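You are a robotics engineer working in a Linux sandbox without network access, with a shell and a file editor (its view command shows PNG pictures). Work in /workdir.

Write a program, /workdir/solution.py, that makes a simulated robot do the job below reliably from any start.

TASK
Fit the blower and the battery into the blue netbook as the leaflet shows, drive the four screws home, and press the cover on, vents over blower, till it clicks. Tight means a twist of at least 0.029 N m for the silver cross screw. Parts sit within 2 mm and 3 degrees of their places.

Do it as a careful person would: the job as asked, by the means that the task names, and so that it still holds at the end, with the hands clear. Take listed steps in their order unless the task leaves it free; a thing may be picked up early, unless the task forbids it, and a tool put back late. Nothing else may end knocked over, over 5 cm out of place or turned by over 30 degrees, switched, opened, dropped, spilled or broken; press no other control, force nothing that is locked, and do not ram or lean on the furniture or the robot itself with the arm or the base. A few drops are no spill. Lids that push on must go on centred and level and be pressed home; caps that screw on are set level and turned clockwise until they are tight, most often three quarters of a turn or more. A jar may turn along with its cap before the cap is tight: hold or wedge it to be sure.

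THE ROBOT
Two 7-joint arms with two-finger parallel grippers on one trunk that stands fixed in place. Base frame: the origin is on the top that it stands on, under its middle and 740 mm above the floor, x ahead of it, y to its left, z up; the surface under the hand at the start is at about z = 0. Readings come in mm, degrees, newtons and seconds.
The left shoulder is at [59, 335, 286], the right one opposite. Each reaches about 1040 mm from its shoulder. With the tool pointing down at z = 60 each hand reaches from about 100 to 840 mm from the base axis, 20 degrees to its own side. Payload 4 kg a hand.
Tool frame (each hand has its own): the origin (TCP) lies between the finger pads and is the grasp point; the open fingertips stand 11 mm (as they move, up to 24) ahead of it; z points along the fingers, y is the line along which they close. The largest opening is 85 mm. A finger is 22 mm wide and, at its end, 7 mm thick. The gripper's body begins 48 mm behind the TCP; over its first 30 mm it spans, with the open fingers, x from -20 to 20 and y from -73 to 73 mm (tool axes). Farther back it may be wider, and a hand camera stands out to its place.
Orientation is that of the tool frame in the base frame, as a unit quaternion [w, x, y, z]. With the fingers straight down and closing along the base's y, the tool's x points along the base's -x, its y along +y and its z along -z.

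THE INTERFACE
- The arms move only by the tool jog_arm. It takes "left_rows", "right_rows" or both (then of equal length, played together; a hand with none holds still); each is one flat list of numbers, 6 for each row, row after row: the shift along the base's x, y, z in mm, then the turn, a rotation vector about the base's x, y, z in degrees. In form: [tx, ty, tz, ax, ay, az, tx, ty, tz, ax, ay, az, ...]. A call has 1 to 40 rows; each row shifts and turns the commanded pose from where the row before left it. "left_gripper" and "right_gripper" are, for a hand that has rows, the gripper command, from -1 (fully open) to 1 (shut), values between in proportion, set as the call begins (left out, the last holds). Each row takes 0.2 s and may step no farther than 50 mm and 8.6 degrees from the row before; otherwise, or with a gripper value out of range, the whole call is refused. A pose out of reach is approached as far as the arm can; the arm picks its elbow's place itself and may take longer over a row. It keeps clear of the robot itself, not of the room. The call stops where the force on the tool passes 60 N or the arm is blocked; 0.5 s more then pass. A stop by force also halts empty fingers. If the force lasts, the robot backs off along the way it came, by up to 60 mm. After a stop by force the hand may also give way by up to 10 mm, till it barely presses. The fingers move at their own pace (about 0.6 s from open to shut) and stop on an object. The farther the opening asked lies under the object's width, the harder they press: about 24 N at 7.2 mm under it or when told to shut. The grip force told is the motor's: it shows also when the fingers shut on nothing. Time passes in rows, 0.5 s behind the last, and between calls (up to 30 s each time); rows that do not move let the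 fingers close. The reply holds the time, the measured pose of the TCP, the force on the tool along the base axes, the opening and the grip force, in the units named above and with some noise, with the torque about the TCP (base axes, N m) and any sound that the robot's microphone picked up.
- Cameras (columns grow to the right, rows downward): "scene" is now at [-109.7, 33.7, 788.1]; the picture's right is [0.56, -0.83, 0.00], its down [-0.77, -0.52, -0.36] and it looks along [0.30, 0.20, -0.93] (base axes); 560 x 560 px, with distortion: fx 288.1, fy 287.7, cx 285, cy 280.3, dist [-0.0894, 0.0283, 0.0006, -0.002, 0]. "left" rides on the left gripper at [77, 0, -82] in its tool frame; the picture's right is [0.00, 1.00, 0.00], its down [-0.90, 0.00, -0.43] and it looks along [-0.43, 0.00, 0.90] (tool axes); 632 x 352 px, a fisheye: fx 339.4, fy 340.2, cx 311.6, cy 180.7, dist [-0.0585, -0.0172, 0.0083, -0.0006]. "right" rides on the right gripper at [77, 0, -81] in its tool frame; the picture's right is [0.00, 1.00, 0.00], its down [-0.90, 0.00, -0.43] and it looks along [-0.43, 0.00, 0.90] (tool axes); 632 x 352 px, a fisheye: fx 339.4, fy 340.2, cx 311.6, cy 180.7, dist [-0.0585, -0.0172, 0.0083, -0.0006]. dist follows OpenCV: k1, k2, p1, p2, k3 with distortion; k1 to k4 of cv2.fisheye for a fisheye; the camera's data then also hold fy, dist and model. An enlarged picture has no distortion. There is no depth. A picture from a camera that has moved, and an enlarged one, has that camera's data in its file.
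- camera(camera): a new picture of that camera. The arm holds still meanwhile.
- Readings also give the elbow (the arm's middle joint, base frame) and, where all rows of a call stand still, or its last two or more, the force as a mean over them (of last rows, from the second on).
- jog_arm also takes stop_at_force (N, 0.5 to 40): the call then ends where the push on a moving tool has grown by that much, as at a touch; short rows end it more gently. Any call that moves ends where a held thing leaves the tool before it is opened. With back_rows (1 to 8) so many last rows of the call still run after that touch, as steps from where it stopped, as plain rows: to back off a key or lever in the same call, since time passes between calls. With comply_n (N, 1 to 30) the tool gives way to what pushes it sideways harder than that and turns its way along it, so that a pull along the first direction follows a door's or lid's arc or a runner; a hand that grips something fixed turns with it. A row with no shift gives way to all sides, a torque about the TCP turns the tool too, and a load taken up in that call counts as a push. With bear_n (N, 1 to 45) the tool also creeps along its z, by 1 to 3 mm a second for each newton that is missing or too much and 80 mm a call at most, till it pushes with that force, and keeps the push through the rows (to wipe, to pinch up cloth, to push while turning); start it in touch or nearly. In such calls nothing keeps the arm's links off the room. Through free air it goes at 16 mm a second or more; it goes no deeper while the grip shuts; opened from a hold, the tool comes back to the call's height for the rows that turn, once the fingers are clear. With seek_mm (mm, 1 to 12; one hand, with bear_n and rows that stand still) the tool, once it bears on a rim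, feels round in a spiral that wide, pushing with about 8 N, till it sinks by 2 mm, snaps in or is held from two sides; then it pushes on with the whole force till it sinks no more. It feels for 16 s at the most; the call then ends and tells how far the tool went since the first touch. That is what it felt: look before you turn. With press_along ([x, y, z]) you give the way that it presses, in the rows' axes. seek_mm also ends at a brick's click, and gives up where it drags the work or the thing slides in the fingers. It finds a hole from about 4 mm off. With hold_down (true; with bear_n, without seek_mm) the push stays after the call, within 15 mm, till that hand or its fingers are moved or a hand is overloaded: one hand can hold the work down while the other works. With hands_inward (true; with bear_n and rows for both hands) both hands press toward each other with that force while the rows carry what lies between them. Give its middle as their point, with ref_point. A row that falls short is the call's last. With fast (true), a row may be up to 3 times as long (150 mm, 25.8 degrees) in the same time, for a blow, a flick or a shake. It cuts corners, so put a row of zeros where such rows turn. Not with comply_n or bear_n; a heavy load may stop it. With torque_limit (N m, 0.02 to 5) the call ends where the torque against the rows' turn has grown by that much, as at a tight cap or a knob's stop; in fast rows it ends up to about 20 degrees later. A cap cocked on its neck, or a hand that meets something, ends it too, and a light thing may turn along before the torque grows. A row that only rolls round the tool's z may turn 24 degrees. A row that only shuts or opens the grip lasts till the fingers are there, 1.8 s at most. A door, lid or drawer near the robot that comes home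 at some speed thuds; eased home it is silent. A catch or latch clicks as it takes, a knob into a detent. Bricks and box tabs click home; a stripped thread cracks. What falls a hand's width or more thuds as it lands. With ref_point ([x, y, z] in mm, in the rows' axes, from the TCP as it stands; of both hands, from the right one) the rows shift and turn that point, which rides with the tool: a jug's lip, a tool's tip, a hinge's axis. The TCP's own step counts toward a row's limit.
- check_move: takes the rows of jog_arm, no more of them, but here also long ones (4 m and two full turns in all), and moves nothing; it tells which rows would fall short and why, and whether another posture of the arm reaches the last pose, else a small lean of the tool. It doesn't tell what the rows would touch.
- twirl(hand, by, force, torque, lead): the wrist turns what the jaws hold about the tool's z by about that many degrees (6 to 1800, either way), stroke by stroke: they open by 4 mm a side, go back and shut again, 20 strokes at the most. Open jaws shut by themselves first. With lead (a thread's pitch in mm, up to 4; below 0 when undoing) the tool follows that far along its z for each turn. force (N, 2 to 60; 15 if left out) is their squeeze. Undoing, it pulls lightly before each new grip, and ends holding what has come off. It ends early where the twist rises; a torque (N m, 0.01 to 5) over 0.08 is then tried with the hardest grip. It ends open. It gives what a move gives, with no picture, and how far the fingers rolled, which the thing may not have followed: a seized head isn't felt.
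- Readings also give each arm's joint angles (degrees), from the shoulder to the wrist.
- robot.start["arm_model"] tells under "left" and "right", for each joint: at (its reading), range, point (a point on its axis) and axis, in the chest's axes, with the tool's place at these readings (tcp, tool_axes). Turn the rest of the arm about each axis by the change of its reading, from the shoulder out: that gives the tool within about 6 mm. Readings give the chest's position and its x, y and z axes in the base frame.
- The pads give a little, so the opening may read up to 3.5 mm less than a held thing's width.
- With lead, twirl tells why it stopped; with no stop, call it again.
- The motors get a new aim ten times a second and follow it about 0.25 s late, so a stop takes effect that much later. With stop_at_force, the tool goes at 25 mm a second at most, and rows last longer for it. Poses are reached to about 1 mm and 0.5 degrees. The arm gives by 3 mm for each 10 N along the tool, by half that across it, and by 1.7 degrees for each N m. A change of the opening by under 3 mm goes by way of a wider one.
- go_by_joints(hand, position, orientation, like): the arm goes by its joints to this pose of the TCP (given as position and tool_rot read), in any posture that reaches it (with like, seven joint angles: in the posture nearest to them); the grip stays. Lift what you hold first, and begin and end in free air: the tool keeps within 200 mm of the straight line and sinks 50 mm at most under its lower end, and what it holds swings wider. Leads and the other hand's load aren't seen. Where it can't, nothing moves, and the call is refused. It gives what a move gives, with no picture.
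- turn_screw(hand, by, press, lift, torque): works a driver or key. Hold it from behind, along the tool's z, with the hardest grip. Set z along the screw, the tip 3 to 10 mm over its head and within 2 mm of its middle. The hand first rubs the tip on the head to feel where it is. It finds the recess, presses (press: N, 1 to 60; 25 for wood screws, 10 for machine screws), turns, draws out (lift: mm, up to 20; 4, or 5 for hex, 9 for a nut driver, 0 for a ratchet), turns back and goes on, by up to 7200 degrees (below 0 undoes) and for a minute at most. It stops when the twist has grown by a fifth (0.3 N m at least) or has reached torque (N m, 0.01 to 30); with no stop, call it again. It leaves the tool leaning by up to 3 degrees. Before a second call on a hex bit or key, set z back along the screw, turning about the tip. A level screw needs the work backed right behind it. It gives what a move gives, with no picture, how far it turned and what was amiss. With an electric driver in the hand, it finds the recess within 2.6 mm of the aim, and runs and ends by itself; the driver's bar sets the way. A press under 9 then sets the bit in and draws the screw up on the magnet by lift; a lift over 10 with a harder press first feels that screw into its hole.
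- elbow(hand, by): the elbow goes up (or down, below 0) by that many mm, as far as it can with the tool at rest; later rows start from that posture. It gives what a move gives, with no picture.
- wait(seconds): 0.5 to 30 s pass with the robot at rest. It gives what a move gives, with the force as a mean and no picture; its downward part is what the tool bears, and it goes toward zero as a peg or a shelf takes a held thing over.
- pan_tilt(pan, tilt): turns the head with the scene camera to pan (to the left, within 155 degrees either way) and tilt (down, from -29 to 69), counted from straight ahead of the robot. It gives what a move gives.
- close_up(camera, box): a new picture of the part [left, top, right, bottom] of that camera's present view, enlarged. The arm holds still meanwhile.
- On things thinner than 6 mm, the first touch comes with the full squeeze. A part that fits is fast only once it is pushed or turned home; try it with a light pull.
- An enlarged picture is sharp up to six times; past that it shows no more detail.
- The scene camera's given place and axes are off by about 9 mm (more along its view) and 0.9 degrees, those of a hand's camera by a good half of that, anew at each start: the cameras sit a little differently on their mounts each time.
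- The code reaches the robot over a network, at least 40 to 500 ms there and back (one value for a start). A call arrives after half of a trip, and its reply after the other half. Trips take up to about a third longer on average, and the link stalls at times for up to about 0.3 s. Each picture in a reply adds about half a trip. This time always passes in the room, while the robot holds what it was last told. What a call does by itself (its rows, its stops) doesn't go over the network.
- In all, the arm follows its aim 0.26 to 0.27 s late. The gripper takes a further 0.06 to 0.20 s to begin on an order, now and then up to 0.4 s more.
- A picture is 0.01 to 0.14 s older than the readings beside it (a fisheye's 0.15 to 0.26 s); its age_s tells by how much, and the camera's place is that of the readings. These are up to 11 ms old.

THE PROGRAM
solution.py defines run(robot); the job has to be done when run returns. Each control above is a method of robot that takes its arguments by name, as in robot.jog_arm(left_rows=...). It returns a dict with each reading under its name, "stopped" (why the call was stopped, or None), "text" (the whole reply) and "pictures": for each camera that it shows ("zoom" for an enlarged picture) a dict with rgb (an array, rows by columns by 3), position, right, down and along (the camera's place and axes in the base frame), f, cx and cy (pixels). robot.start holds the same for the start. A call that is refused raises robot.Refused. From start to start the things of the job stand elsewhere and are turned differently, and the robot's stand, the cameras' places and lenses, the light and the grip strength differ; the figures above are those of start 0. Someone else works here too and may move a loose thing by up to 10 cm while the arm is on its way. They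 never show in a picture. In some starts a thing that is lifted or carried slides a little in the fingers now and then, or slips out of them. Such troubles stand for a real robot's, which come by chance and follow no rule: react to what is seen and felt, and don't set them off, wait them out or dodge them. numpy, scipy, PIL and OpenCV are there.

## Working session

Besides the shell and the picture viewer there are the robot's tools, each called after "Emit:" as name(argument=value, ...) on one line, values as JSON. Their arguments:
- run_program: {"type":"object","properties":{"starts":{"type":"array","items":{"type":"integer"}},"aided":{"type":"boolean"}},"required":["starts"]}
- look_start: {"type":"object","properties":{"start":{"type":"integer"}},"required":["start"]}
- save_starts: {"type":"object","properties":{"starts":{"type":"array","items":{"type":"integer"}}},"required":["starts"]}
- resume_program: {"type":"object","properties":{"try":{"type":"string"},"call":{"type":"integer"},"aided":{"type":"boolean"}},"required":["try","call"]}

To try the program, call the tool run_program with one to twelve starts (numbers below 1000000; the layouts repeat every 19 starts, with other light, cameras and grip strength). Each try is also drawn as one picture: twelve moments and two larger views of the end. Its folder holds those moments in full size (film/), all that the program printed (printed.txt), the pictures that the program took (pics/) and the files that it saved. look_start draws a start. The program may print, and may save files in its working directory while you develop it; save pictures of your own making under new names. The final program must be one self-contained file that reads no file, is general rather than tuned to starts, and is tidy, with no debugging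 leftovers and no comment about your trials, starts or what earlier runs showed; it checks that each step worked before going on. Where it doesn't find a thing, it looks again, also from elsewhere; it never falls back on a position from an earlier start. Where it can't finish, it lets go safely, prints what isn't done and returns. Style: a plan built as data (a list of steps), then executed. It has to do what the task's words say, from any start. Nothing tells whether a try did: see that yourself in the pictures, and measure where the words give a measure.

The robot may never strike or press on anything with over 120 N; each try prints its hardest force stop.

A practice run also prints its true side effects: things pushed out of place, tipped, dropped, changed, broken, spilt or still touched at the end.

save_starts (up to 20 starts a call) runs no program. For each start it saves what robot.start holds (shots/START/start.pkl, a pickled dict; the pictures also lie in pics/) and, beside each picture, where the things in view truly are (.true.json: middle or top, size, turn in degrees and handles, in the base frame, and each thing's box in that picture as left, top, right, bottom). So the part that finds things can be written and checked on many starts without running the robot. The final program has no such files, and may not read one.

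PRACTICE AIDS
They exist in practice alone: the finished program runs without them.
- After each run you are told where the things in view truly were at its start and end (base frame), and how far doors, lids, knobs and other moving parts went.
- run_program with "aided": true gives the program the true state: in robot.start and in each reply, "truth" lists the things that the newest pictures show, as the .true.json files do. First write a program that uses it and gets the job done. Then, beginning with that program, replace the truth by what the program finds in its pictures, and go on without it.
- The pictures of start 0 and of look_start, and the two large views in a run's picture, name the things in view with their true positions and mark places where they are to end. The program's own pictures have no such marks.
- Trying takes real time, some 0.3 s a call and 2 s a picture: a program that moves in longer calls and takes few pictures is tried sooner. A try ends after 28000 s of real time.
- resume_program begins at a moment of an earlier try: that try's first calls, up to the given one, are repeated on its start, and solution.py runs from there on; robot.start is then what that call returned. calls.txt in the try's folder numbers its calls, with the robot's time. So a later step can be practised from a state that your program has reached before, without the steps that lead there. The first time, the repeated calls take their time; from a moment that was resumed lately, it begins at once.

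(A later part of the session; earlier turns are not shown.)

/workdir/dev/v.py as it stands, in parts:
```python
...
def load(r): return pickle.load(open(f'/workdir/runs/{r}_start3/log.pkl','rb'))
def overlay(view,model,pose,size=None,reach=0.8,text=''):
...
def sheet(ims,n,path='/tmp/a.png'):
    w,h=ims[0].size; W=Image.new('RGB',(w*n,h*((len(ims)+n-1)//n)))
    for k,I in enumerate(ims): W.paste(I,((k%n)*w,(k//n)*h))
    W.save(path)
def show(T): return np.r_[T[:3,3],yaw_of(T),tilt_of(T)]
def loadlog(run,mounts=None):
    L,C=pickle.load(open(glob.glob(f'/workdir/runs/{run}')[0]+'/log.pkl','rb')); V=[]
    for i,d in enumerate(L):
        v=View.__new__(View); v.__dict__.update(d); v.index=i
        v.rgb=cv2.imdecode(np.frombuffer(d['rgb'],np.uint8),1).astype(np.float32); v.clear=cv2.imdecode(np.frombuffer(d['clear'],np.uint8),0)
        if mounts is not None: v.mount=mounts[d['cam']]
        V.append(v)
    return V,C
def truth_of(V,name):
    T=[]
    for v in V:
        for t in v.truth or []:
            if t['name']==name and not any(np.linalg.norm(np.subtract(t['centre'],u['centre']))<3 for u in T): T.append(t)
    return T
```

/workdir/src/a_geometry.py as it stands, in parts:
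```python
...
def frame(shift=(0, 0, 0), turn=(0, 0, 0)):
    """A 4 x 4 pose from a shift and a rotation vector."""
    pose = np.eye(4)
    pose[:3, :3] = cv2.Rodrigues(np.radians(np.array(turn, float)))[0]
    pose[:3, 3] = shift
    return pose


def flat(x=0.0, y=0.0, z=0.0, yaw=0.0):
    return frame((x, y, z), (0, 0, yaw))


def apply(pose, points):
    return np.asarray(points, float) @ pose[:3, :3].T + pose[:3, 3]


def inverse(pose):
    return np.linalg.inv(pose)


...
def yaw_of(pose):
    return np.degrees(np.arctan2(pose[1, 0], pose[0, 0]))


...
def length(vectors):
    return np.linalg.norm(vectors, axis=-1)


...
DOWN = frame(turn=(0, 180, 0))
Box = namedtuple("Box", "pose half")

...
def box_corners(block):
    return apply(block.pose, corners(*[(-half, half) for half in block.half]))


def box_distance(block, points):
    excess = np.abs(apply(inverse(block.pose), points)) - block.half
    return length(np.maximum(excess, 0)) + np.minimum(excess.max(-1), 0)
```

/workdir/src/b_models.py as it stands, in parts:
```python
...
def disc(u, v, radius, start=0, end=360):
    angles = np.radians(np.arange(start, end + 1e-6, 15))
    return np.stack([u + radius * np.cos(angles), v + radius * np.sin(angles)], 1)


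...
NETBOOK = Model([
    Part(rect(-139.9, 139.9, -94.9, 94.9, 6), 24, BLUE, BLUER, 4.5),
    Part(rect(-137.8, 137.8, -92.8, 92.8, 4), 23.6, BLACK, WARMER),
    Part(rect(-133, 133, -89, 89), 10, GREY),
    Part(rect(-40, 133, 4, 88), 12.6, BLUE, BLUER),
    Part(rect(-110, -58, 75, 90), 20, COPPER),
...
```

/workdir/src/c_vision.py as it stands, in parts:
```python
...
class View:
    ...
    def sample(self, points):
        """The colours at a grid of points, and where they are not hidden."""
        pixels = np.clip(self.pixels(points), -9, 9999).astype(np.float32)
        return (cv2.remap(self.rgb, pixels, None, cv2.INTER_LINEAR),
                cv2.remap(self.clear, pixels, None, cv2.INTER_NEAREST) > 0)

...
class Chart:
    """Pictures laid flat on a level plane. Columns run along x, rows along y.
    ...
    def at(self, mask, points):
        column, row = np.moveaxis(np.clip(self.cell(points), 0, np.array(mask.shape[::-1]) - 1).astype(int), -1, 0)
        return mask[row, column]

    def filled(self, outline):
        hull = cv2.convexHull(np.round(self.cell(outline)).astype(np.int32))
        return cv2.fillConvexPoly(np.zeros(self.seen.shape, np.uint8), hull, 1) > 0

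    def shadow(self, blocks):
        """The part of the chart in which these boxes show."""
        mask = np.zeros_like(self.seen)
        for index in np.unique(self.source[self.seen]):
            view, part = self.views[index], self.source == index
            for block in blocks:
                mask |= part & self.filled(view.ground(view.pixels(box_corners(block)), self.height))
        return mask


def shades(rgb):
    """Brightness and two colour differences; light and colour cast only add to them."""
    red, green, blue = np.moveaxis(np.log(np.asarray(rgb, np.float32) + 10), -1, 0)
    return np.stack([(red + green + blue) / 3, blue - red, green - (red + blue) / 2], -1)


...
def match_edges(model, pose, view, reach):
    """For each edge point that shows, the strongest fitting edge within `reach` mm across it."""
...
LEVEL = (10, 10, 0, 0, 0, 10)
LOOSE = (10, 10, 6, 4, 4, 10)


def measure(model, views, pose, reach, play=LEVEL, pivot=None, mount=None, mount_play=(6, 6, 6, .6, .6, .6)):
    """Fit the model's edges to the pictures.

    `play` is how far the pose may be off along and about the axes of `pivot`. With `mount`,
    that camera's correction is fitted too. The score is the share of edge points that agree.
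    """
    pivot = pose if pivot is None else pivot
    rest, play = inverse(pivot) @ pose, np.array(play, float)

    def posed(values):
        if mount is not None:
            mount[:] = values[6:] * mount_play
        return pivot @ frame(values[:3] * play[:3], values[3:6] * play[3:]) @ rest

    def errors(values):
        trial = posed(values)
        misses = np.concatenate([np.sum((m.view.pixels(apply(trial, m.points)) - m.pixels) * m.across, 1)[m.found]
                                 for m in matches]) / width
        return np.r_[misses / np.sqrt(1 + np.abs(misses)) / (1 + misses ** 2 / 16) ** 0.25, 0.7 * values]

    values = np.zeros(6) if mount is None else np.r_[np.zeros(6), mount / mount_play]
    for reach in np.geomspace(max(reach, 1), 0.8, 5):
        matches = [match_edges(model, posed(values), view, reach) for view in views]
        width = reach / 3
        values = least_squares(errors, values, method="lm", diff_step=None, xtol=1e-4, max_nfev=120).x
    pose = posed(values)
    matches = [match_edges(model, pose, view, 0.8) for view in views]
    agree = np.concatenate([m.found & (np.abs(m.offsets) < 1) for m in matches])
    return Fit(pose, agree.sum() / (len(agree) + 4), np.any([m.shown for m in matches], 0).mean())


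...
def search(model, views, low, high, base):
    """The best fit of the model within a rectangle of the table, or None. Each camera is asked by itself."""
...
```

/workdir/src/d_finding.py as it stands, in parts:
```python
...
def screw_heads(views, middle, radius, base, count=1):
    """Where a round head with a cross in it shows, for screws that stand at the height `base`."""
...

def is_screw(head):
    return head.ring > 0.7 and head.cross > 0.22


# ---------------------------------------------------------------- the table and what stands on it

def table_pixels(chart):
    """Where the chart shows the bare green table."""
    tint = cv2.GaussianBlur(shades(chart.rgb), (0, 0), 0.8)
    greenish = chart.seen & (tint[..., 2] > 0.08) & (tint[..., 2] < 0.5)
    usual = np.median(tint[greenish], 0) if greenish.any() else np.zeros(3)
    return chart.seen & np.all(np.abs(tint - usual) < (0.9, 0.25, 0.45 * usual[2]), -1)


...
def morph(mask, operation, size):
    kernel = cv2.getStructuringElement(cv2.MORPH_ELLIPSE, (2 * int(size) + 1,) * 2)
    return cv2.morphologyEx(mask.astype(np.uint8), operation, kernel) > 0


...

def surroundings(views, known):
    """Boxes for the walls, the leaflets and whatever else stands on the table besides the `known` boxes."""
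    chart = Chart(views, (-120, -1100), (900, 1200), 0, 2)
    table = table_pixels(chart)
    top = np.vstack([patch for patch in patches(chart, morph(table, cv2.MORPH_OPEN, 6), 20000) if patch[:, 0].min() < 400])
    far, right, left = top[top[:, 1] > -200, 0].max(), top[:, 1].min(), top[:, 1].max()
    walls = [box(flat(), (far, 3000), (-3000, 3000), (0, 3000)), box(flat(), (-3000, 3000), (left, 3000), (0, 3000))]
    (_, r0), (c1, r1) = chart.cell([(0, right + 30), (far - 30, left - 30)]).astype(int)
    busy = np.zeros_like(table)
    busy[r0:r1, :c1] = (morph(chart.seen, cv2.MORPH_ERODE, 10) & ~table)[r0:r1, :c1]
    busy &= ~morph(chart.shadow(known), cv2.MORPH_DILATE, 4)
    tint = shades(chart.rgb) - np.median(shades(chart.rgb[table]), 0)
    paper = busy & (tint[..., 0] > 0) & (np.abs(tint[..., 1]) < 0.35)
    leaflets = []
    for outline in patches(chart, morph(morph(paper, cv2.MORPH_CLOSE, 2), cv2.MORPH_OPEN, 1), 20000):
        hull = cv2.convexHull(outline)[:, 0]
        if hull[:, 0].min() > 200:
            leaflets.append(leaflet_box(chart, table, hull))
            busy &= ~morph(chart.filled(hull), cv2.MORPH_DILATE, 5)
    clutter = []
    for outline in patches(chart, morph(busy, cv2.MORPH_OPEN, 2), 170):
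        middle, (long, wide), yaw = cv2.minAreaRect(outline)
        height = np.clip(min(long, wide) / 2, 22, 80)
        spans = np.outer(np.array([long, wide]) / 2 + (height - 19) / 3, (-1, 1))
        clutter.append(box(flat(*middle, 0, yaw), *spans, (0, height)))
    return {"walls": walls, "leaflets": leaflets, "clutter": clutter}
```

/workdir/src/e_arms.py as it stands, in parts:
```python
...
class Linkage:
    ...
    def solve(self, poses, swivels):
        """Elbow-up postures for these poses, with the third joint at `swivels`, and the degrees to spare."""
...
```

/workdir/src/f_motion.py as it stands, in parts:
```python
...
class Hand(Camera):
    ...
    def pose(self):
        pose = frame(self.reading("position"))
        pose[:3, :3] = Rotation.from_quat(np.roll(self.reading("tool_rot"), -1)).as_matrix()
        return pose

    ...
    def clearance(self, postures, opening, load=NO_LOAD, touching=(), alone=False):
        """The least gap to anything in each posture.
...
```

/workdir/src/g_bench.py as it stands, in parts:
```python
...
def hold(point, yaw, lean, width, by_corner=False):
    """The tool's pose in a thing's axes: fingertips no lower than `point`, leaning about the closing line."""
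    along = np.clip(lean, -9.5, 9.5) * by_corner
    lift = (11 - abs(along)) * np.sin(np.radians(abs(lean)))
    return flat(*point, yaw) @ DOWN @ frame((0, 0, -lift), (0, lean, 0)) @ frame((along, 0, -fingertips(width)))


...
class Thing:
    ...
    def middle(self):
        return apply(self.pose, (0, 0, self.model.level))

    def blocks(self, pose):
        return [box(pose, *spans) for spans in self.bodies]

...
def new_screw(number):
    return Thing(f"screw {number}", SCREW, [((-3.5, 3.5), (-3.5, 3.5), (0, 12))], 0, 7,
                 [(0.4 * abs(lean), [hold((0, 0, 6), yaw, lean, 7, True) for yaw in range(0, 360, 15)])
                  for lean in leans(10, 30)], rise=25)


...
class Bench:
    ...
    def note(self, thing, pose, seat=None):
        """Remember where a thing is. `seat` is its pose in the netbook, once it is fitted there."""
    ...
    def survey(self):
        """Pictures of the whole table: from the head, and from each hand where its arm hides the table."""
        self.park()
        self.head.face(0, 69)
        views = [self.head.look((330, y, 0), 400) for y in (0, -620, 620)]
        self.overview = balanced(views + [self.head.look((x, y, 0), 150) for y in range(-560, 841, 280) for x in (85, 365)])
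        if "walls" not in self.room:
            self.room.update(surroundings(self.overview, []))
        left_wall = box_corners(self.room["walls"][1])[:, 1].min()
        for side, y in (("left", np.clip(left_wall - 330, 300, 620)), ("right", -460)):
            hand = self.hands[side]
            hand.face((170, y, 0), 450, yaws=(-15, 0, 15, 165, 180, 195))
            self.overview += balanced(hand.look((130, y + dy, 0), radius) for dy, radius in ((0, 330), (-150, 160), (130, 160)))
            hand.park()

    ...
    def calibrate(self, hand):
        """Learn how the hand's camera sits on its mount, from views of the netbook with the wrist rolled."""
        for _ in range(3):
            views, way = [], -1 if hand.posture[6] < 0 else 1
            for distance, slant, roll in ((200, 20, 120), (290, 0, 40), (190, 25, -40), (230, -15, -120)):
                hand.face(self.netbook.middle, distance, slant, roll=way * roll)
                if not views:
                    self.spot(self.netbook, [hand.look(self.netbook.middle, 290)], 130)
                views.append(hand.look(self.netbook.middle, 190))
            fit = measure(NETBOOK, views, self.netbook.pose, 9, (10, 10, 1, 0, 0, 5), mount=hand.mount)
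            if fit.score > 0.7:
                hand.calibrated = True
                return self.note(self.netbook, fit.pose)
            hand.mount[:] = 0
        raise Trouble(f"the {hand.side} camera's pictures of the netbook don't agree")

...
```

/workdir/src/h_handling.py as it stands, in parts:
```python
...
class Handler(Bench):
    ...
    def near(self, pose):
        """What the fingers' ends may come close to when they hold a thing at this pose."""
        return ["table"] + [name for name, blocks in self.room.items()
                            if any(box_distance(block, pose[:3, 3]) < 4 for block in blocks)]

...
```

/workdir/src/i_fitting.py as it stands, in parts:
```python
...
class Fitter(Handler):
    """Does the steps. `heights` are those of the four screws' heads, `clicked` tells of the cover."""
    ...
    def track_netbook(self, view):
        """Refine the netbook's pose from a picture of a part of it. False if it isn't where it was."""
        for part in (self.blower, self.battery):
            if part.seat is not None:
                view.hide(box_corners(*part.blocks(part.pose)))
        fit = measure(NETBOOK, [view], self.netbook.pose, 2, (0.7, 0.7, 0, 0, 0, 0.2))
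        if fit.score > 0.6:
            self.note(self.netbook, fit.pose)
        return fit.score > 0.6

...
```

```bash
cd /workdir && cut -c1-200 runs/035_start104/trace.txt | sed -n 41,90p;  cut -c1-170 runs/035_start105/trace.txt | sed -n 25,111p; cd dev; python3 - <<'E'
from v import *
V,C=loadlog('035_start105'); V2,C2=loadlog('035_start104')
sheet([overlay(V[i],None,None,380,text=f'105 {i}') for i in (44,45,47,49)]+[overlay(V2[i],None,None,380,text=f'104 {i}') for i in (0,31,32,33)],4)
E
```

```text
[82 p32 t144]   best_grasp blower -> Grasp(right [-0.0, 17.5, 23.9, 90.0, 0.0] [-20.0, 32.0, 0.0, 135.0, 0.0, 13.0, 121.0] 24)
[82 p32 t144]   best_grasp blower -> Grasp(right [-0.0, 17.5, 23.9, 90.0, 0.0] [-20.0, 32.0, 0.0, 135.0, 0.0, 13.0, 121.0] 24)
[83 p32 t146]   jog {'right_gripper': -0.47887323943661975} [291.9, -460.0, 84.0, 45.0, 169.7] j3,7 [1.0, 112.0] open 63.5 [1.0, 0.7, -0.3] [-0.02, 0.01, 0.0] 
[83 p32 t149]    TRUE netbook blower [271.0, -422.0, 4.0] -177.0 0 
[86 p33 t150]   fit_lying BLOWER [p31 p32] -> Fit([331.8, -416.2, 1.9, -169.1, 0.0] 0.50 0.95)
[86 p33 t150]   measure BLOWER [p32] -> Fit([331.8, -416.2, 1.9, -169.1, 0.0] 0.02 0.95)
[86 p33 t150]   take blower -> False
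[86 p33 t150]   best_grasp blower -> Grasp(right [-0.0, 17.5, 23.9, 90.0, 0.0] [-20.0, 32.0, 0.0, 135.0, 0.0, 13.0, 121.0] 24)
[86 p33 t150]   use right -> right
[89 p34 t153]   search BLOWER [p33] -> None
[92 p35 t158]   search BLOWER [p34] -> Fit([271.9, -423.0, 1.9, -176.7, 0.0] 0.96 0.95)
[95 p36 t162]   search BLOWER [p35] -> Fit([271.4, -422.4, 1.9, -176.4, 0.0] 0.98 0.95)
[95 p36 t162]   screw_heads [p35] [271.4, -422.4, 9.9] -> [Head([274.2, -418.3, 9.9] 0.55 0.00) Head([268.7, -422.2, 9.9] 0.55 0.00) Head([269.4, -417.4, 9.9] 0.54 0.00) Head([285.7, -406.8, 9.9] 0.52
[95 p36 t162]   best_grasp blower -> None
[95 p36 t162]   best_grasp blower -> None
[95 p36 t162] TROUBLE Trouble('there is no free place for the blower') at free_place < move_aside < pick < bring < fit_part
[96 p36 t165]   jog {'right_gripper': -0.7018779342723005} [256.1, -483.3, 86.0, 75.1, 169.8] j3,7 [-1.0, 138.0] open 72.2 [-0.4, 0.2, -0.4] [0.03, 0.03, -0.01] 
[97 p36 t166] STEP 1 fit the blower
[97 p36 t166]   best_grasp blower -> None
[97 p36 t166]   use right -> right
[100 p37 t169]   search BLOWER [p36] -> Fit([271.3, -422.3, 1.9, -176.4, 0.0] 0.98 0.95)
[100 p37 t169]   screw_heads [p36] [271.3, -422.3, 9.9] -> [Head([245.3, -426.7, 9.9] 0.55 0.09) Head([274.6, -420.6, 9.9] 0.55 0.00) Head([270.4, -416.8, 9.9] 0.55 0.00) Head([268.2, -421.4, 9.9] 0.5
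[100 p37 t169]   best_grasp blower -> None
[100 p37 t169]   best_grasp blower -> None
[100 p37 t169] TROUBLE Trouble('there is no free place for the blower') at free_place < move_aside < pick < bring < fit_part
[101 p37 t171]   jog {'right_gripper': -0.9061032863849765} [255.3, -482.9, 86.5, 75.1, 169.8] j3,7 [-2.0, 138.0] open 80.9 [-0.2, -0.1, -0.5] [0.02, -0.01, 0.03] 
[102 p37 t172] STEP 1 fit the blower
[102 p37 t172]   best_grasp blower -> None
[102 p37 t172]   use right -> right
[105 p38 t175]   search BLOWER [p37] -> Fit([271.3, -422.1, 1.9, -176.4, 0.0] 0.98 0.95)
[105 p38 t175]   screw_heads [p37] [271.3, -422.1, 9.9] -> [Head([272.4, -423.0, 9.9] 0.55 0.00) Head([269.8, -416.8, 9.9] 0.54 0.00) Head([285.8, -406.7, 9.9] 0.53 0.00) Head([245.3, -424.3, 9.9] 0.5
[105 p38 t175]   best_grasp blower -> None
[105 p38 t175]   best_grasp blower -> None
[105 p38 t175] TROUBLE Trouble('there is no free place for the blower') at free_place < move_aside < pick < bring < fit_part
[106 p38 t178]   jog {'right_gripper': -0.9953051643192488} [255.7, -482.7, 86.4, 75.1, 169.8] j3,7 [-2.0, 138.0] open 84.7 [0.2, -0.6, -0.1] [-0.02, -0.02, 0.0] 
[107 p38 t179] STEP 1 fit the blower
[107 p38 t179]   best_grasp blower -> None
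[107 p38 t179]   use right -> right
[110 p39 t181]   search BLOWER [p38] -> Fit([271.5, -422.4, 1.9, -176.4, 0.0] 0.98 0.95)
[110 p39 t181]   screw_heads [p38] [271.5, -422.4, 9.9] -> [Head([245.5, -424.4, 9.9] 0.55 0.10) Head([272.8, -423.3, 9.9] 0.55 0.00) Head([270.6, -416.9, 9.9] 0.55 0.00) Head([286.4, -407.4, 9.9] 0.5
[110 p39 t181]   best_grasp blower -> None
[110 p39 t181]   best_grasp blower -> None
[110 p39 t181] TROUBLE Trouble('there is no free place for the blower') at free_place < move_aside < pick < bring < fit_part
[111 p39 t184]   jog {'right_gripper': -0.9953051643192488} [255.6, -482.8, 86.6, 75.1, 169.8] j3,7 [-2.0, 138.0] open 84.7 [-0.1, -0.3, -0.2] [-0.02, 0.03, 0.0] 
[112 p39 t185] STEP 1 fit the blower
[112 p39 t185]   best_grasp blower -> None
[112 p39 t185]   use right -> right
[115 p40 t187]   search BLOWER [p39] -> Fit([271.5, -422.3, 1.9, -176.5, 0.0] 0.98 0.95)
[115 p40 t187]   screw_heads [p39] [271.5, -422.3, 9.9] -> [Head([270.6, -416.8, 9.9] 0.55 0.00) Head([274.8, -419.6, 9.9] 0.55 0.00) Head([268.8, -422.0, 9.9] 0.54 0.00) Head([286.0, -406.9, 9.9] 0.5
[115 p40 t187]   best_grasp blower -> None
[59 p26 t77]   search NETBOOK [p0 p1 p2 p3 p4 p5] -> Fit([284.7, 199.5, 12.6, -90.3, 0.7] 0.92 1.00)
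[59 p26 t77]   measure NETBOOK [p0 p1 p2 p3 p4 p5] -> Fit([285.3, 199.5, 0.0, -90.0, 0.0] 0.92 1.00)
[59 p26 t77]   search NETBOOK [p0 p1 p2 p3 p4 p5] -> Fit([285.3, 199.5, 0.0, -90.0, 0.0] 0.92 1.00)
[59 p26 t77]   search BLOWER [p0 p1 p2 p3 p4 p5] -> Fit([279.7, -166.7, 0.0, -112.2, 0.0] 0.96 0.95)
[59 p26 t77]   search BATTERY [p0 p1 p2 p3 p4 p5] -> Fit([310.1, -22.1, 12.0, -2.2, 0.0] 0.91 0.95)
[59 p26 t77]   search COVER [p0 p1 p2 p3 p4 p5] -> Fit([290.3, 482.9, 13.2, -166.6, 7.1] 0.98 0.84)
[59 p26 t77]   search FOOT [p0 p1 p2 p3 p4 p5] -> Fit([391.2, -144.1, 0.0, 1.1, 0.0] 0.98 0.89)
[59 p26 t77]   specks -> [[144.8, 136.5] [28.1, 131.9] [139.5, -233.5]]
[59 p26 t77] STEP 1 fit the blower
[59 p26 t77]   best_grasp blower -> Grasp(right [-0.0, 17.5, 23.9, -90.0, 0.0] [34.0, 32.0, 0.0, 137.0, -0.0, 11.0, -56.0] 23)
[59 p26 t77]   use right -> right
[62 p27 t100]   search BLOWER [p26] -> Fit([279.4, -166.2, 0.0, -112.3, 0.0] 0.98 0.95)
[62 p27 t100]   screw_heads [p26] [279.4, -166.2, 8.0] -> [Head([280.1, -164.9, 8.0] 0.55 0.00) Head([273.3, -164.4, 8.0] 0.55 0.00) Head([276.3, -168.4, 8.0] 0.54 0.00) 
[62 p27 t100]   best_grasp blower -> Grasp(right [0.0, 17.5, 23.9, -90.0, 0.0] [34.0, 32.0, 0.0, 137.0, -0.0, 11.0, -56.0] 23)
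[62 p27 t100]   best_grasp blower -> Grasp(right [0.0, 17.5, 23.9, -90.0, 0.0] [34.0, 32.0, 0.0, 137.0, -0.0, 11.0, -56.0] 23)
[63 p27 t102]   jog {'right_gripper': -0.47887323943661975} [263.9, -106.1, 84.3, -75.0, 170.0] j3,7 [3.0, -139.0] open 63.1 [-0.3, 0.1, 0.3] [-0.01, 0.01, -0.01] 
[63 p27 t107]    TRUE leaflet [479.0, -500.0, 133.0] -90.0 0 
[66 p28 t108]   fit_lying BLOWER [p26 p27] -> Fit([279.5, -166.1, -0.7, -112.3, 0.2] 0.95 0.95)
[66 p28 t108]   measure BLOWER [p27] -> Fit([279.5, -166.1, -0.7, -112.3, 0.2] 0.92 0.94)
[69 p28 t113]   jog {'right_gripper': 1.0} [295.6, -172.8, 23.4, -22.1, 179.9] j3,7 [-0.0, -57.0] open 49.2 [0.3, 0.1, 0.2] [0.02, -0.02, 0.02] 
[69 p28 t113]   hold blower [-17.4, -0.2, 24.1, 90.2, 179.7] -> None
[70 p28 t114]   take blower -> True
[77 p29 t124]   measure BLOWER [p28] -> Fit([329.9, 284.7, 40.3, -90.5, 0.4] 0.95 0.69)
[77 p29 t124]   measure BLOWER [p28] -> Fit([329.9, 284.7, 40.3, -90.5, 0.4] 0.95 0.69)
[77 p29 t124]   hold blower [-17.1, -0.3, 23.9, 90.7, 179.7] -> None
[77 p29 t124]   measure NETBOOK [p28] -> Fit([285.3, 200.2, 0.0, -90.0, 0.0] 0.77 0.36)
[79 p29 t130]   feel [329.0, 285.2, 10.0, -90.0, 0.0] 10 -> -0.39
[80 p29 t132]   jog {'bear_n': 8} [329.1, 285.6, 9.3, -90.0, 0.1] j3,7 [-0.0, -64.0] open 49.2 [-0.9, -1.9, 7.2] [-0.18, 0.0, 0.04] 
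[82 p29 t134]   jog {'right_gripper': -0.3661971830985915} [329.1, 285.5, 9.4, -90.0, 0.1] j3,7 [-0.0, -64.0] open 58.0 [-0.1, -0.5, 0.9] [0.02, 0.01, 0.02] 
[86 p30 t138]   search BLOWER [p29] -> Fit([328.6, 285.0, 9.5, -90.1, 0.0] 0.98 0.95)
[86 p30 t138]   measure NETBOOK [p29] -> Fit([285.1, 199.9, 0.0, -90.1, 0.0] 0.95 0.22)
[86 p30 t138] STEP 2 fit the battery
[86 p30 t138]   best_grasp battery -> Grasp(right [-0.0, 0.0, 21.8, -0.0, 0.0] [51.0, 37.0, 0.0, 116.0, 0.0, 27.0, 127.0] 22)
[86 p30 t138]   use right -> right
[90 p31 t143]   search BATTERY [p30] -> Fit([309.9, -21.7, 12.0, -2.2, 0.0] 0.91 0.95)
[90 p31 t143]   screw_heads [p30] [309.9, -21.7, 22.0] -> [Head([229.6, -3.9, 22.0] 0.97 0.01) Head([231.2, 84.8, 22.0] 0.88 0.05) Head([208.9, -27.0, 22.0] 0.85 0.02) He
[90 p31 t143]   best_grasp battery -> Grasp(right [0.0, -0.0, 21.8, -0.0, 0.0] [51.0, 37.0, 0.0, 116.0, 0.0, 27.0, 127.0] 22)
[90 p31 t143]   best_grasp battery -> Grasp(right [0.0, -0.0, 21.8, -0.0, 0.0] [51.0, 37.0, 0.0, 116.0, 0.0, 27.0, 127.0] 22)
[91 p31 t145]   jog {'right_gripper': -0.5492957746478873} [266.3, 22.6, 158.7, -44.9, 169.9] j3,7 [1.0, -118.0] open 66.0 [-0.2, -0.7, 0.4] [-0.03, -0.03, 0.01] 
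[94 p32 t160]   fit_lying BATTERY [p30 p31] -> Fit([310.0, -21.7, 12.0, -2.2, 0.0] 0.93 0.95)
[94 p32 t160]   measure BATTERY [p31] -> Fit([310.0, -21.7, 12.0, -2.2, 0.0] 0.94 0.71)
[97 p32 t165]   jog {'right_gripper': 1.0} [310.0, -21.8, 33.9, 177.8, 179.8] j3,7 [-3.0, 124.0] open 52.1 [0.1, 0.5, -0.5] [0.02, 0.01, 0.01] 
[97 p32 t165]   hold battery [0.0, 0.0, 21.9, -179.9, 179.8] -> None
[98 p32 t166]   take battery -> True
[103 p33 t175]   measure BATTERY [p32] -> Fit([235.2, 200.0, 39.2, -89.9, 0.4] 0.77 0.41)
[103 p33 t175]   measure BATTERY [p32] -> Fit([235.2, 200.0, 39.2, -89.9, 0.4] 0.77 0.41)
[103 p33 t175]   hold battery [0.0, -0.1, 22.3, -179.8, 179.8] -> None
[103 p33 t175]   measure NETBOOK [p32] -> Fit([285.1, 199.9, 0.0, -90.1, 0.0] 0.94 0.26)
[105 p33 t181]   feel [235.1, 200.0, 10.0, -90.1, 0.0] 10 -> 0.20
[106 p33 t182]   jog {'bear_n': 8} [235.2, 200.3, 9.7, -90.0, 0.2] j3,7 [-1.0, 18.0] open 52.1 [-0.4, -3.0, 8.1] [-0.21, 0.15, -0.26] 
[108 p33 t184]   jog {'right_gripper': -0.4342723004694835} [236.0, 200.3, 9.8, -90.0, 0.2] j3,7 [-1.0, 18.0] open 61.1 [2.2, -0.8, 0.3] [0.02, -0.03, 0.0] 
[112 p34 t188]   search BATTERY [p33] -> Fit([235.0, 200.2, 9.7, -90.0, 0.0] 0.80 0.95)
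[112 p34 t188]   measure NETBOOK [p33] -> Fit([284.5, 199.8, 0.0, -90.1, 0.0] 0.91 0.66)
[112 p34 t188] STEP 3 stand a screw in hole 1
[112 p34 t188]   best_grasp screw 1 -> Grasp(right [0.0, 0.0, 30.6, -15.0, 0.0] [80.0, 43.0, 0.0, 100.0, -0.0, 36.0, 85.0] 30)
[112 p34 t188]   use right -> right
[115 p35 t192]   screw_heads [p34] [144.8, 136.5, 12.0] -> [Head([145.6, 136.7, 0.0] 0.92 0.83)]
[115 p35 t192]   best_grasp screw 1 -> Grasp(right [0.0, 0.0, 30.6, -15.0, 0.0] [80.0, 43.0, 0.0, 100.0, -0.0, 36.0, 85.0] 30)
[116 p35 t193]   jog {'right_gripper': 0.5070422535211268} [160.2, 76.0, 88.2, 104.9, 170.0] j3,7 [-2.0, 42.0] open 21.9 [0.4, 0.7, -0.4] [0.0, -0.01, 0.0] 
[119 p36 t197]   screw_heads [p35] [145.6, 136.7, 12.0] -> [Head([145.0, 137.0, 0.0] 0.82 0.03)]
[122 p36 t202]   jog {'right_gripper': 1.0} [146.2, 136.5, 30.4, 164.9, 179.9] j3,7 [-0.0, 85.0] open 7.1 [0.7, 0.0, 0.8] [-0.02, -0.02, -0.01] 
[122 p36 t202]   hold screw 1 [0.5, 0.0, 30.4, 164.9, 179.9] -> None
[123 p36 t202]   take screw 1 -> True
[129 p37 t213]   measure NETBOOK [p36] -> Fit([284.7, 199.8, 0.0, -90.0, 0.0] 0.97 0.21)
[130 p38 t213]   screw_heads [p37] [224.7, 307.0, 51.8] -> []
[132 p38 t217]   feel [228.1, 308.8, 18.2, 0.0, 0.0] 5 -> 0.20
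[132 p38 t217]   hold screw 1 [0.4, -0.0, 30.6, 164.9, 179.9] -> None
[135 p38 t221]   feel [224.9, 307.0, 15.0, 0.0, 0.0] 5.20 -> -0.50
[136 p38 t223]   jog {'right_gripper': 0.6220657276995305} [225.2, 306.8, 14.5, -44.8, 0.0] j3,7 [-1.0, 44.0] open 16.0 [1.2, -0.9, 0.9] [-0.02, 0.0, -0.01] 
[140 p39 t227]   screw_heads [p38] [225.2, 306.8, 26.5] -> [Head([224.9, 306.8, 15.0] 0.91 0.04)]
[140 p39 t227] STEP 4 stand a screw in hole 2
[140 p39 t227]   best_grasp screw 2 -> Grasp(right [-0.0, 0.0, 30.6, 0.0, 0.0] [94.0, 42.0, 0.0, 103.0, -0.0, 35.0, 86.0] 31)
[140 p39 t227]   use right -> right
[145 p40 t235]   screw_heads [p39] [28.1, 131.9, 12.0] -> [Head([27.8, 131.8, 0.0] 0.91 0.45)]
[145 p40 t235]   best_grasp screw 2 -> Grasp(right [-0.0, 0.0, 30.6, 0.0, 0.0] [94.0, 42.0, 0.0, 103.0, -0.0, 35.0, 86.0] 31)
[146 p40 t236]   jog {'right_gripper': 0.5070422535211268} [82.1, 100.2, 88.4, 150.1, 170.1] j3,7 [-1.0, 82.0] open 21.2 [-0.3, -0.5, -0.1] [0.0, 0.0, 0.01] 
[149 p41 t239]   screw_heads [p40] [27.8, 131.8, 12.0] -> [Head([27.8, 132.2, 0.0] 0.79 0.02)]
[152 p41 t243]   jog {'right_gripper': 1.0} [27.5, 131.9, 30.2, 179.8, 179.8] j3,7 [-3.0, 83.0] open 7.0 [0.5, -0.4, -0.8] [0.01, 0.03, 0.01] 
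[152 p41 t243]   hold screw 2 [-0.4, -0.0, 30.2, 179.8, 179.8] -> None
[153 p41 t244]   take screw 2 -> True
[159 p42 t254]   measure NETBOOK [p41] -> Fit([284.7, 200.0, 0.0, -90.1, 0.0] 0.96 0.32)
[160 p43 t254]   screw_heads [p42] [267.9, 260.0, 52.1] -> [Head([268.7, 260.0, 40.1] 0.52 0.33)]
[162 p43 t259]   feel [268.1, 263.9, 18.2, 0.0, 0.0] 5 -> 0.30
[162 p43 t259]   hold screw 2 [-0.6, -0.0, 30.5, 179.8, 179.8] -> None
[167 p43 t265]   feel [268.1, 260.2, 15.0, 0.0, 0.0] 5.20 -> -0.70
[168 p43 t266]   jog {'right_gripper': 0.6244131455399061} [268.0, 260.0, 15.2, 0.1, 0.2] j3,7 [-4.0, 107.0] open 15.9 [0.0, -0.5, 0.2] [0.02, -0.01, -0.02] 
[172 p44 t269]   screw_heads [p43] [268.0, 260.0, 26.3] -> [Head([268.2, 259.9, 15.0] 0.87 0.87)]
```

View /tmp/a.png

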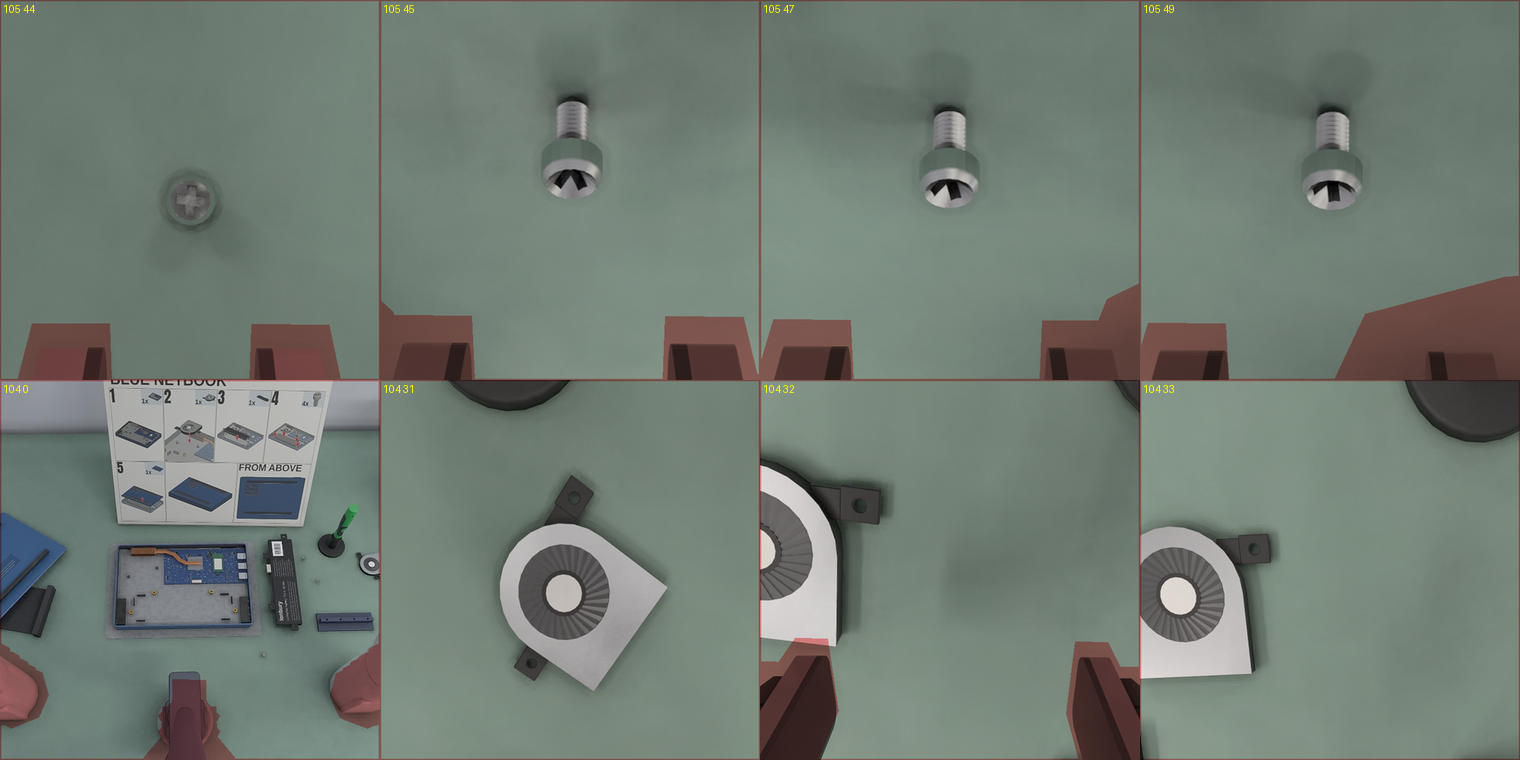

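```bash
cd /workdir/dev && cat > off.py <<'E'
from v import *
import types
class Rob:
    Refused=RuntimeError
def offline(run,step):
    S=pickle.load(open(f'/workdir/runs/{run}/states.pkl','rb'))[step]
    L,C=pickle.load(open(f'/workdir/runs/{run}/log.pkl','rb'))
    r=Rob(); r.start=S['start']; f=Fitter(r)
    f.link.now=[c[2] for c in C[:S['call']] if 'left_position' in c[2]][-1] if S['call'] else S['start']
    f.room.clear(); f.room.update({k:[Box(*b) for b in v] for k,v in S['room'].items()})
    for k,c in {**f.hands,'scene':f.head}.items(): c.mount[:]=S['mounts'][k]
    for k,h in f.hands.items(): h.calibrated=S['cal'][k]
    for k,t in f.things.items(): t.pose,t.seat=S['things'][k]
    for n,p in S['screws']: s=new_screw(0); s.name=n; s.pose=p; f.screws.append(s)
    f.hand=f.hands.get(S['hand']); f.__dict__.update(S['plain'])
    if S['held']: f.hold(f.things[S['held'][0]],S['held'][1])
    return f
def why(f,hand,pose,opening,touching):
    q,sp=hand.linkage.solve(pose,0); room=dict(f.room); out={}
    for k,v in room.items():
        f.room.clear(); f.room[k]=v; out[k]=round(float(hand.clearance(q,opening,touching=touching,alone=True)[0]))
    f.room.clear(); base=hand.clearance(q,opening,alone=True)[0]; f.room.update(room)
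    return q[0].round(),sp.round(),round(base),{k:v for k,v in out.items() if v<min(8,base-1)}
E
python3 - <<'E'
from off import *
f=offline('035_start104',1)
for b in f.room['clutter']: print(show(b.pose),b.half)
P=flat(271.4,-422.4,1.9,-176.4); f.note(f.blower,P); h=f.hands['right']
for c,(H,) in f.blower.holds: print(c,why(f,h,P@H,63,f.near(P)+['blower']))
E
```

```text
[241.93 316.86  20.49  75.53   0.  ] [48.31 65.52 20.49]
[-101.  311.   11.    0.    0.] [ 20. 212.  11.]
[91. -2. 11. 90.  0.] [31. 10. 11.]
[ 204. -339.   11.   90.    0.] [60. 21. 11.]
[ 210.   -459.     15.97   18.43    0.  ] [36.25 83.69 15.97]
[ 677. -602.   11.    0.    0.] [10. 13. 11.]
[ -97.  -477.    11.5    0.     0. ] [ 24.33 340.33  11.5 ]
[ 290.17 -784.73   40.      0.73    0.  ] [112.52 203.81  40.  ]
0.0 (array([-27.,  30.,   0., 145.,   0.,   5., 121.]), array([1.]), 93, {'clutter': -15})
0.0 (array([-27.,  30.,   0., 145.,  -0.,   5., -59.]), array([1.]), 93, {'clutter': -15})
3.2 (array([ -17.,   31.,    0.,  148.,  -76.,   -8., -174.]), array([-14.]), 78, {'clutter': -15})
3.2 (array([-36.,  31.,   0., 140., -25.,  15., -26.]), array([20.]), 112, {'clutter': -16})
3.2 (array([-36.,  31.,   0., 140., -25.,  15., 154.]), array([20.]), 112, {'clutter': -16})
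3.2 (array([-17.,  31.,   0., 148., -76.,  -8.,   6.]), array([-14.]), 78, {'clutter': -15})
6.4 (array([ -5.,  33.,   0., 151., -69., -17., 167.]), array([-24.]), 67, {'clutter': -14})
6.4 (array([-43.,  34.,   0., 135., -27.,  25., -18.]), array([41.]), 134, {'clutter': -16})
6.4 (array([-43.,  34.,   0., 135., -27.,  25., 162.]), array([13.]), 134, {'clutter': -16})
6.4 (array([ -5.,  33.,   0., 151., -69., -17., -13.]), array([-24.]), 67, {'clutter': -14})
```

```bash
cd /workdir && cp -r src /tmp/src_035 && python3 - <<'E'
import re,glob
def sub(path, old, new):
    s=open(path).read(); assert s.count(old)==1, (path, old, s.count(old)); open(path,'w').write(s.replace(old,new))
a='src/a_geometry.py'
s=open(a).read()
s=s[:s.index('Box = namedtuple')]+'''

class Box(namedtuple("Box", "pose half")):
    def corners(self):
        return apply(self.pose, corners(*[(-half, half) for half in self.half]))

    def distance(self, points):
        excess = np.abs(apply(inverse(self.pose), points)) - self.half
        return length(np.maximum(excess, 0)) + np.minimum(excess.max(-1), 0)


def box(pose, *spans):
    spans = np.array(spans, float)
    return Box(pose @ frame(spans.mean(1)), (spans[:, 1] - spans[:, 0]) / 2)
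'''
open(a,'w').write(s)
for p in glob.glob('src/[b-y]_*.py'):
    s=open(p).read()
    s=s.replace('box_distance(block, ','block.distance(').replace('box_corners(block)','block.corners()')
    s=s.replace('box_corners(self.room["walls"][1])','self.room["walls"][1].corners()').replace('box_corners(*part.blocks(part.pose))','part.blocks(part.pose)[0].corners()')
    assert 'box_distance' not in s and 'box_corners' not in s,p
    open(p,'w').write(s)
d='src/d_finding.py'
s=open(d).read()
i=s.index('def surroundings')
s=s[:i]+'''class Terrain:
    """The cells of the table that are taken. Small patches count as low things, large ones as tall."""

    LOW, HIGH, SCALE = (-120, -1100), (900, 1200), 2

    def __init__(self, chart, taken):
        self.chart, self.tall = chart, morph(morph(taken, cv2.MORPH_OPEN, 27), cv2.MORPH_DILATE, 14)
        self.mark(taken)

    def mark(self, taken):
        self.taken = taken
        self.layers = [(self.SCALE * cv2.distanceTransform(np.uint8(~mask), cv2.DIST_L2, 5), height)
                       for mask, height in ((taken, 22), (morph(taken & self.tall, cv2.MORPH_DILATE, 6), 80))]

    def add(self, outline):
        self.mark(self.taken | self.chart.filled(outline))

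    def carve(self, view):
        """Free the cells in which a picture shows the bare table."""
        bare = table_pixels(Chart([view], self.LOW, self.HIGH, 0, self.SCALE))
        self.mark(morph(self.taken & ~bare, cv2.MORPH_OPEN, 2))

    def distance(self, points):
        return np.min([np.hypot(self.chart.at(gaps, points), np.maximum(points[..., 2] - height, 0))
                       for gaps, height in self.layers], 0)


'''+s[i:]
s=s.replace('chart = Chart(views, (-120, -1100), (900, 1200), 0, 2)','chart = Chart(views, Terrain.LOW, Terrain.HIGH, 0, Terrain.SCALE)')
i=s.index('    clutter = []')
s=s[:i]+'''    return {"walls": walls, "leaflets": leaflets, "clutter": [Terrain(chart, morph(busy, cv2.MORPH_OPEN, 2))]}
'''
s=s.replace('"""Boxes for the walls, the leaflets and whatever else stands on the table besides the `known` boxes."""','"""The walls, the leaflets and whatever else stands on the table besides the `known` boxes."""')
s=s.replace('''def is_screw(head):
    return head.ring > 0.7 and head.cross > 0.22
''','''def is_screw(head):
    return head.ring > 0.7 and head.cross > 0.22


def screw_shows(view, pose):
    """Does a screw stand at this pose? From a slant it is its shank that stands out."""
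    heads = screw_heads([view], pose[:3, 3], 4, pose[2, 3])
    shank, beside = (np.median(shades(view.sample(apply(pose, points)[None])[0][0]), 0) for points in
                     (corners((-0.5, 0.5), (-0.5, 0.5), (2, 3, 4)), np.c_[disc(0, 0, 7), np.full(25, 3)]))
    return bool(heads and heads[0].ring > 0.6) or length(shank - beside) > 0.2
''')
open(d,'w').write(s)

c='src/c_vision.py'
sub(c,'''def measure(model, views, pose, reach, play=LEVEL, pivot=None, mount=None, mount_play=(6, 6, 6, .6, .6, .6)):
    """Fit the model's edges to the pictures.

    `play` is how far the pose may be off along and about the axes of `pivot`. With `mount`,
    that camera's correction is fitted too. The score is the share of edge points that agree.
    """''','''def measure(model, views, pose, reach, play=LEVEL, pivot=None, mount=None, seen=()):
    """Fit the model's edges to the pictures. The score is the share of edge points that agree.

    `play` is how far the pose may be off along and about the axes of `pivot`. With `mount`, that
    camera's correction is fitted too; `seen` are then the poses that the pictures show one by one.
    """''')
sub(c,"mount[:] = values[6:] * mount_play","mount[:] = values[6:] * MOUNT_PLAY")
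sub(c,"mount / mount_play]","mount / MOUNT_PLAY]")
sub(c,"LOOSE = (10, 10, 6, 4, 4, 10)\n","LOOSE = (10, 10, 6, 4, 4, 10)\nMOUNT_PLAY = (6, 6, 6, 0.6, 0.6, 0.6)\n")
sub(c,'''        matches = [match_edges(model, posed(values), view, reach) for view in views]
        width = reach / 3
''','''        matches = ([match_edges(model, own, view, 1) for own, view in zip(seen, views)]
                   or [match_edges(model, posed(values), view, reach) for view in views])
        seen, width = (), reach / 3
''')
g='src/g_bench.py'
sub(g,'''            fit = measure(NETBOOK, views, self.netbook.pose, 9, (10, 10, 1, 0, 0, 5), mount=hand.mount)
            if fit.score > 0.7:
                hand.calibrated = True
                return self.note(self.netbook, fit.pose)
            hand.mount[:] = 0
''','''            middle = self.netbook.middle[:2]
            fits = [search(NETBOOK, [view], middle - 30, middle + 30, 0) for view in views]
            seen = [fit.pose if fit else self.netbook.pose for fit in fits]
            fit = measure(NETBOOK, views, self.netbook.pose, 6, (10, 10, 1, 0, 0, 5), mount=hand.mount, seen=seen)
            if fit.score > 0.7:
                hand.calibrated = True
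                return self.note(self.netbook, fit.pose)
            hand.mount[:] = 0
''')
E
cd dev; python3 - <<'E'
from v import *
for run,idx in (('035_start104',range(22,26)),('035_start104',range(27,31)),('035_start105',range(22,26)),('035_start103',range(22,26)),('030_start0',range(22,26))):
    m={k:np.zeros(6) for k in ('left','right','scene')}
    V,C=loadlog(run,m); views=[V[i] for i in idx]; T=truth_of(V,'blue netbook'); c=np.array(T[0]['centre'][:2] if T else (285,200.))
    t=time.time(); fits=[search(NETBOOK,[v],c-30,c+30,0) for v in views]
    print([f and show(f.pose).round(1).tolist() for f in fits])
    P=flat(*fits[0].pose[:2,3],0,yaw_of(fits[0].pose))
    f=measure(NETBOOK,views,P,6,(10,10,1,0,0,5),mount=m['right'],seen=[f.pose if f else P for f in fits]); print(run,c,show(f.pose),f.score,m['right'],time.time()-t)
V,C=loadlog('035_start105')
for v in V:
    if 'confirm' in v.tag and v.radius==12:
        print(v.index,[screw_shows(v,flat(*(v.point[:2]+d))) for d in ((0,0),(6,0),(0,-7),(-9,3))],end='; ')
E
```

```text
[[276.3, -7.5, 2.3, -90.5, 0.5], [278.9, 9.8, 4.9, -90.4, 0.6], [293.5, 6.8, 1.3, -90.5, 0.4], [289.1, 7.7, 5.2, -90.4, 0.5]]
035_start104 [285.   0.] [284.73  -0.04  -0.26 -90.06   0.  ] 0.9545855379188712 [-5.55  5.14  2.6  -0.24 -0.53 -0.48] 2.199702739715576
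[[294.7, 4.5, 2.0, -90.5, 0.4], [290.8, 8.7, 3.4, -90.5, 0.5], [276.8, -6.4, -3.7, -90.5, 0.5], [282.3, 9.7, 5.3, -90.4, 0.5]]
035_start104 [285.   0.] [284.67   0.21  -0.25 -90.3    0.  ] 0.9318584070796461 [-6.86  5.46  2.4  -0.18 -0.32 -0.23] 2.17756724357605
[[283.8, 198.4, -3.9, -90.3, 0.4], [284.3, 201.6, -3.0, -90.3, 0.4], [283.9, 199.0, -4.0, -90.3, 0.3], [288.6, 200.4, -3.6, -90.3, 0.3]]
035_start105 [285. 200.] [285.27 199.54  -0.08 -90.04   0.  ] 0.9391381608174145 [-3.1   1.29 -4.77  0.14  0.37 -0.2 ] 2.2776856422424316
[[288.2, 295.7, -2.0, -90.1, 0.4], [280.3, 300.4, -3.2, -90.1, 0.5], [281.6, 304.3, -1.9, -90.1, 0.5], [282.2, 304.2, -3.2, -90.1, 0.5]]
035_start103 [285. 300.] [285.04 300.04   0.2  -90.14   0.  ] 0.9158091674462114 [ 3.13  5.26 -2.3   0.08 -0.43  0.05] 2.3250367641448975
[[285.2, 199.0, -2.9, -89.4, 0.4], [285.6, 201.9, -3.1, -89.5, 0.7], [285.5, 201.7, -3.0, -89.4, 0.4], [286.2, 202.2, -2.5, -89.6, 0.6]]
030_start0 [285. 200.] [285.53 200.07  -0.15 -89.97   0.  ] 0.9598765432098766 [ 1.58  3.96 -2.28  0.31 -0.3   0.61] 2.1986031532287598
35 [True, np.True_, np.False_, np.False_]; 40 [True, np.True_, np.False_, np.False_]; 45 [np.True_, np.False_, np.False_, np.False_]; 47 [np.True_, np.True_, np.False_, np.False_]; 49 [np.True_, np.False_, np.False_, np.False_]; 51 [np.True_, np.False_, np.False_, np.False_]; 53 [np.False_, np.False_, np.False_, np.False_]; 55 [np.True_, np.False_, np.False_, np.False_]; 57 [np.False_, np.False_, np.False_, np.False_]; 59 [np.True_, np.False_, np.False_, np.False_]; 61 [np.True_, np.False_, np.False_, np.False_]; 63 [np.True_, np.False_, np.False_, np.False_]; 65 [np.True_, np.False_, np.False_, np.False_]; 67 [np.True_, np.False_, np.False_, np.False_]; 69 [np.True_, np.False_, np.False_, np.False_]; 71 [np.False_,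 np.False_, np.False_, np.False_]; 73 [np.True_, np.False_, np.False_, np.False_]; 75 [np.True_, np.False_, np.False_, np.False_]; 77 [np.True_, np.False_, np.False_, np.False_]; 79 [np.True_, np.False_, np.False_, np.False_]; 81 [np.True_, np.False_, np.False_, np.False_]; 83 [np.True_, np.False_, np.False_, np.False_]; 85 [np.True_, np.False_, np.False_, np.False_]; 87 [np.True_, np.False_, np.False_, np.False_]; 89 [np.True_, np.False_, np.False_, np.False_]; 91 [np.True_, np.False_, np.False_, np.False_]; 93 [np.True_, np.False_, np.False_, np.False_]; 95 [np.True_, np.False_, np.False_, np.False_]; 97 [np.True_, np.False_, np.False_, np.False_]; 99 [np.True_, np.False_, np.False_, np.False_]; 101 [np.True_, np.False_, np.False_, np.False_]; 103 [np.True_, np.False_, np.False_, np.False_]; 
```

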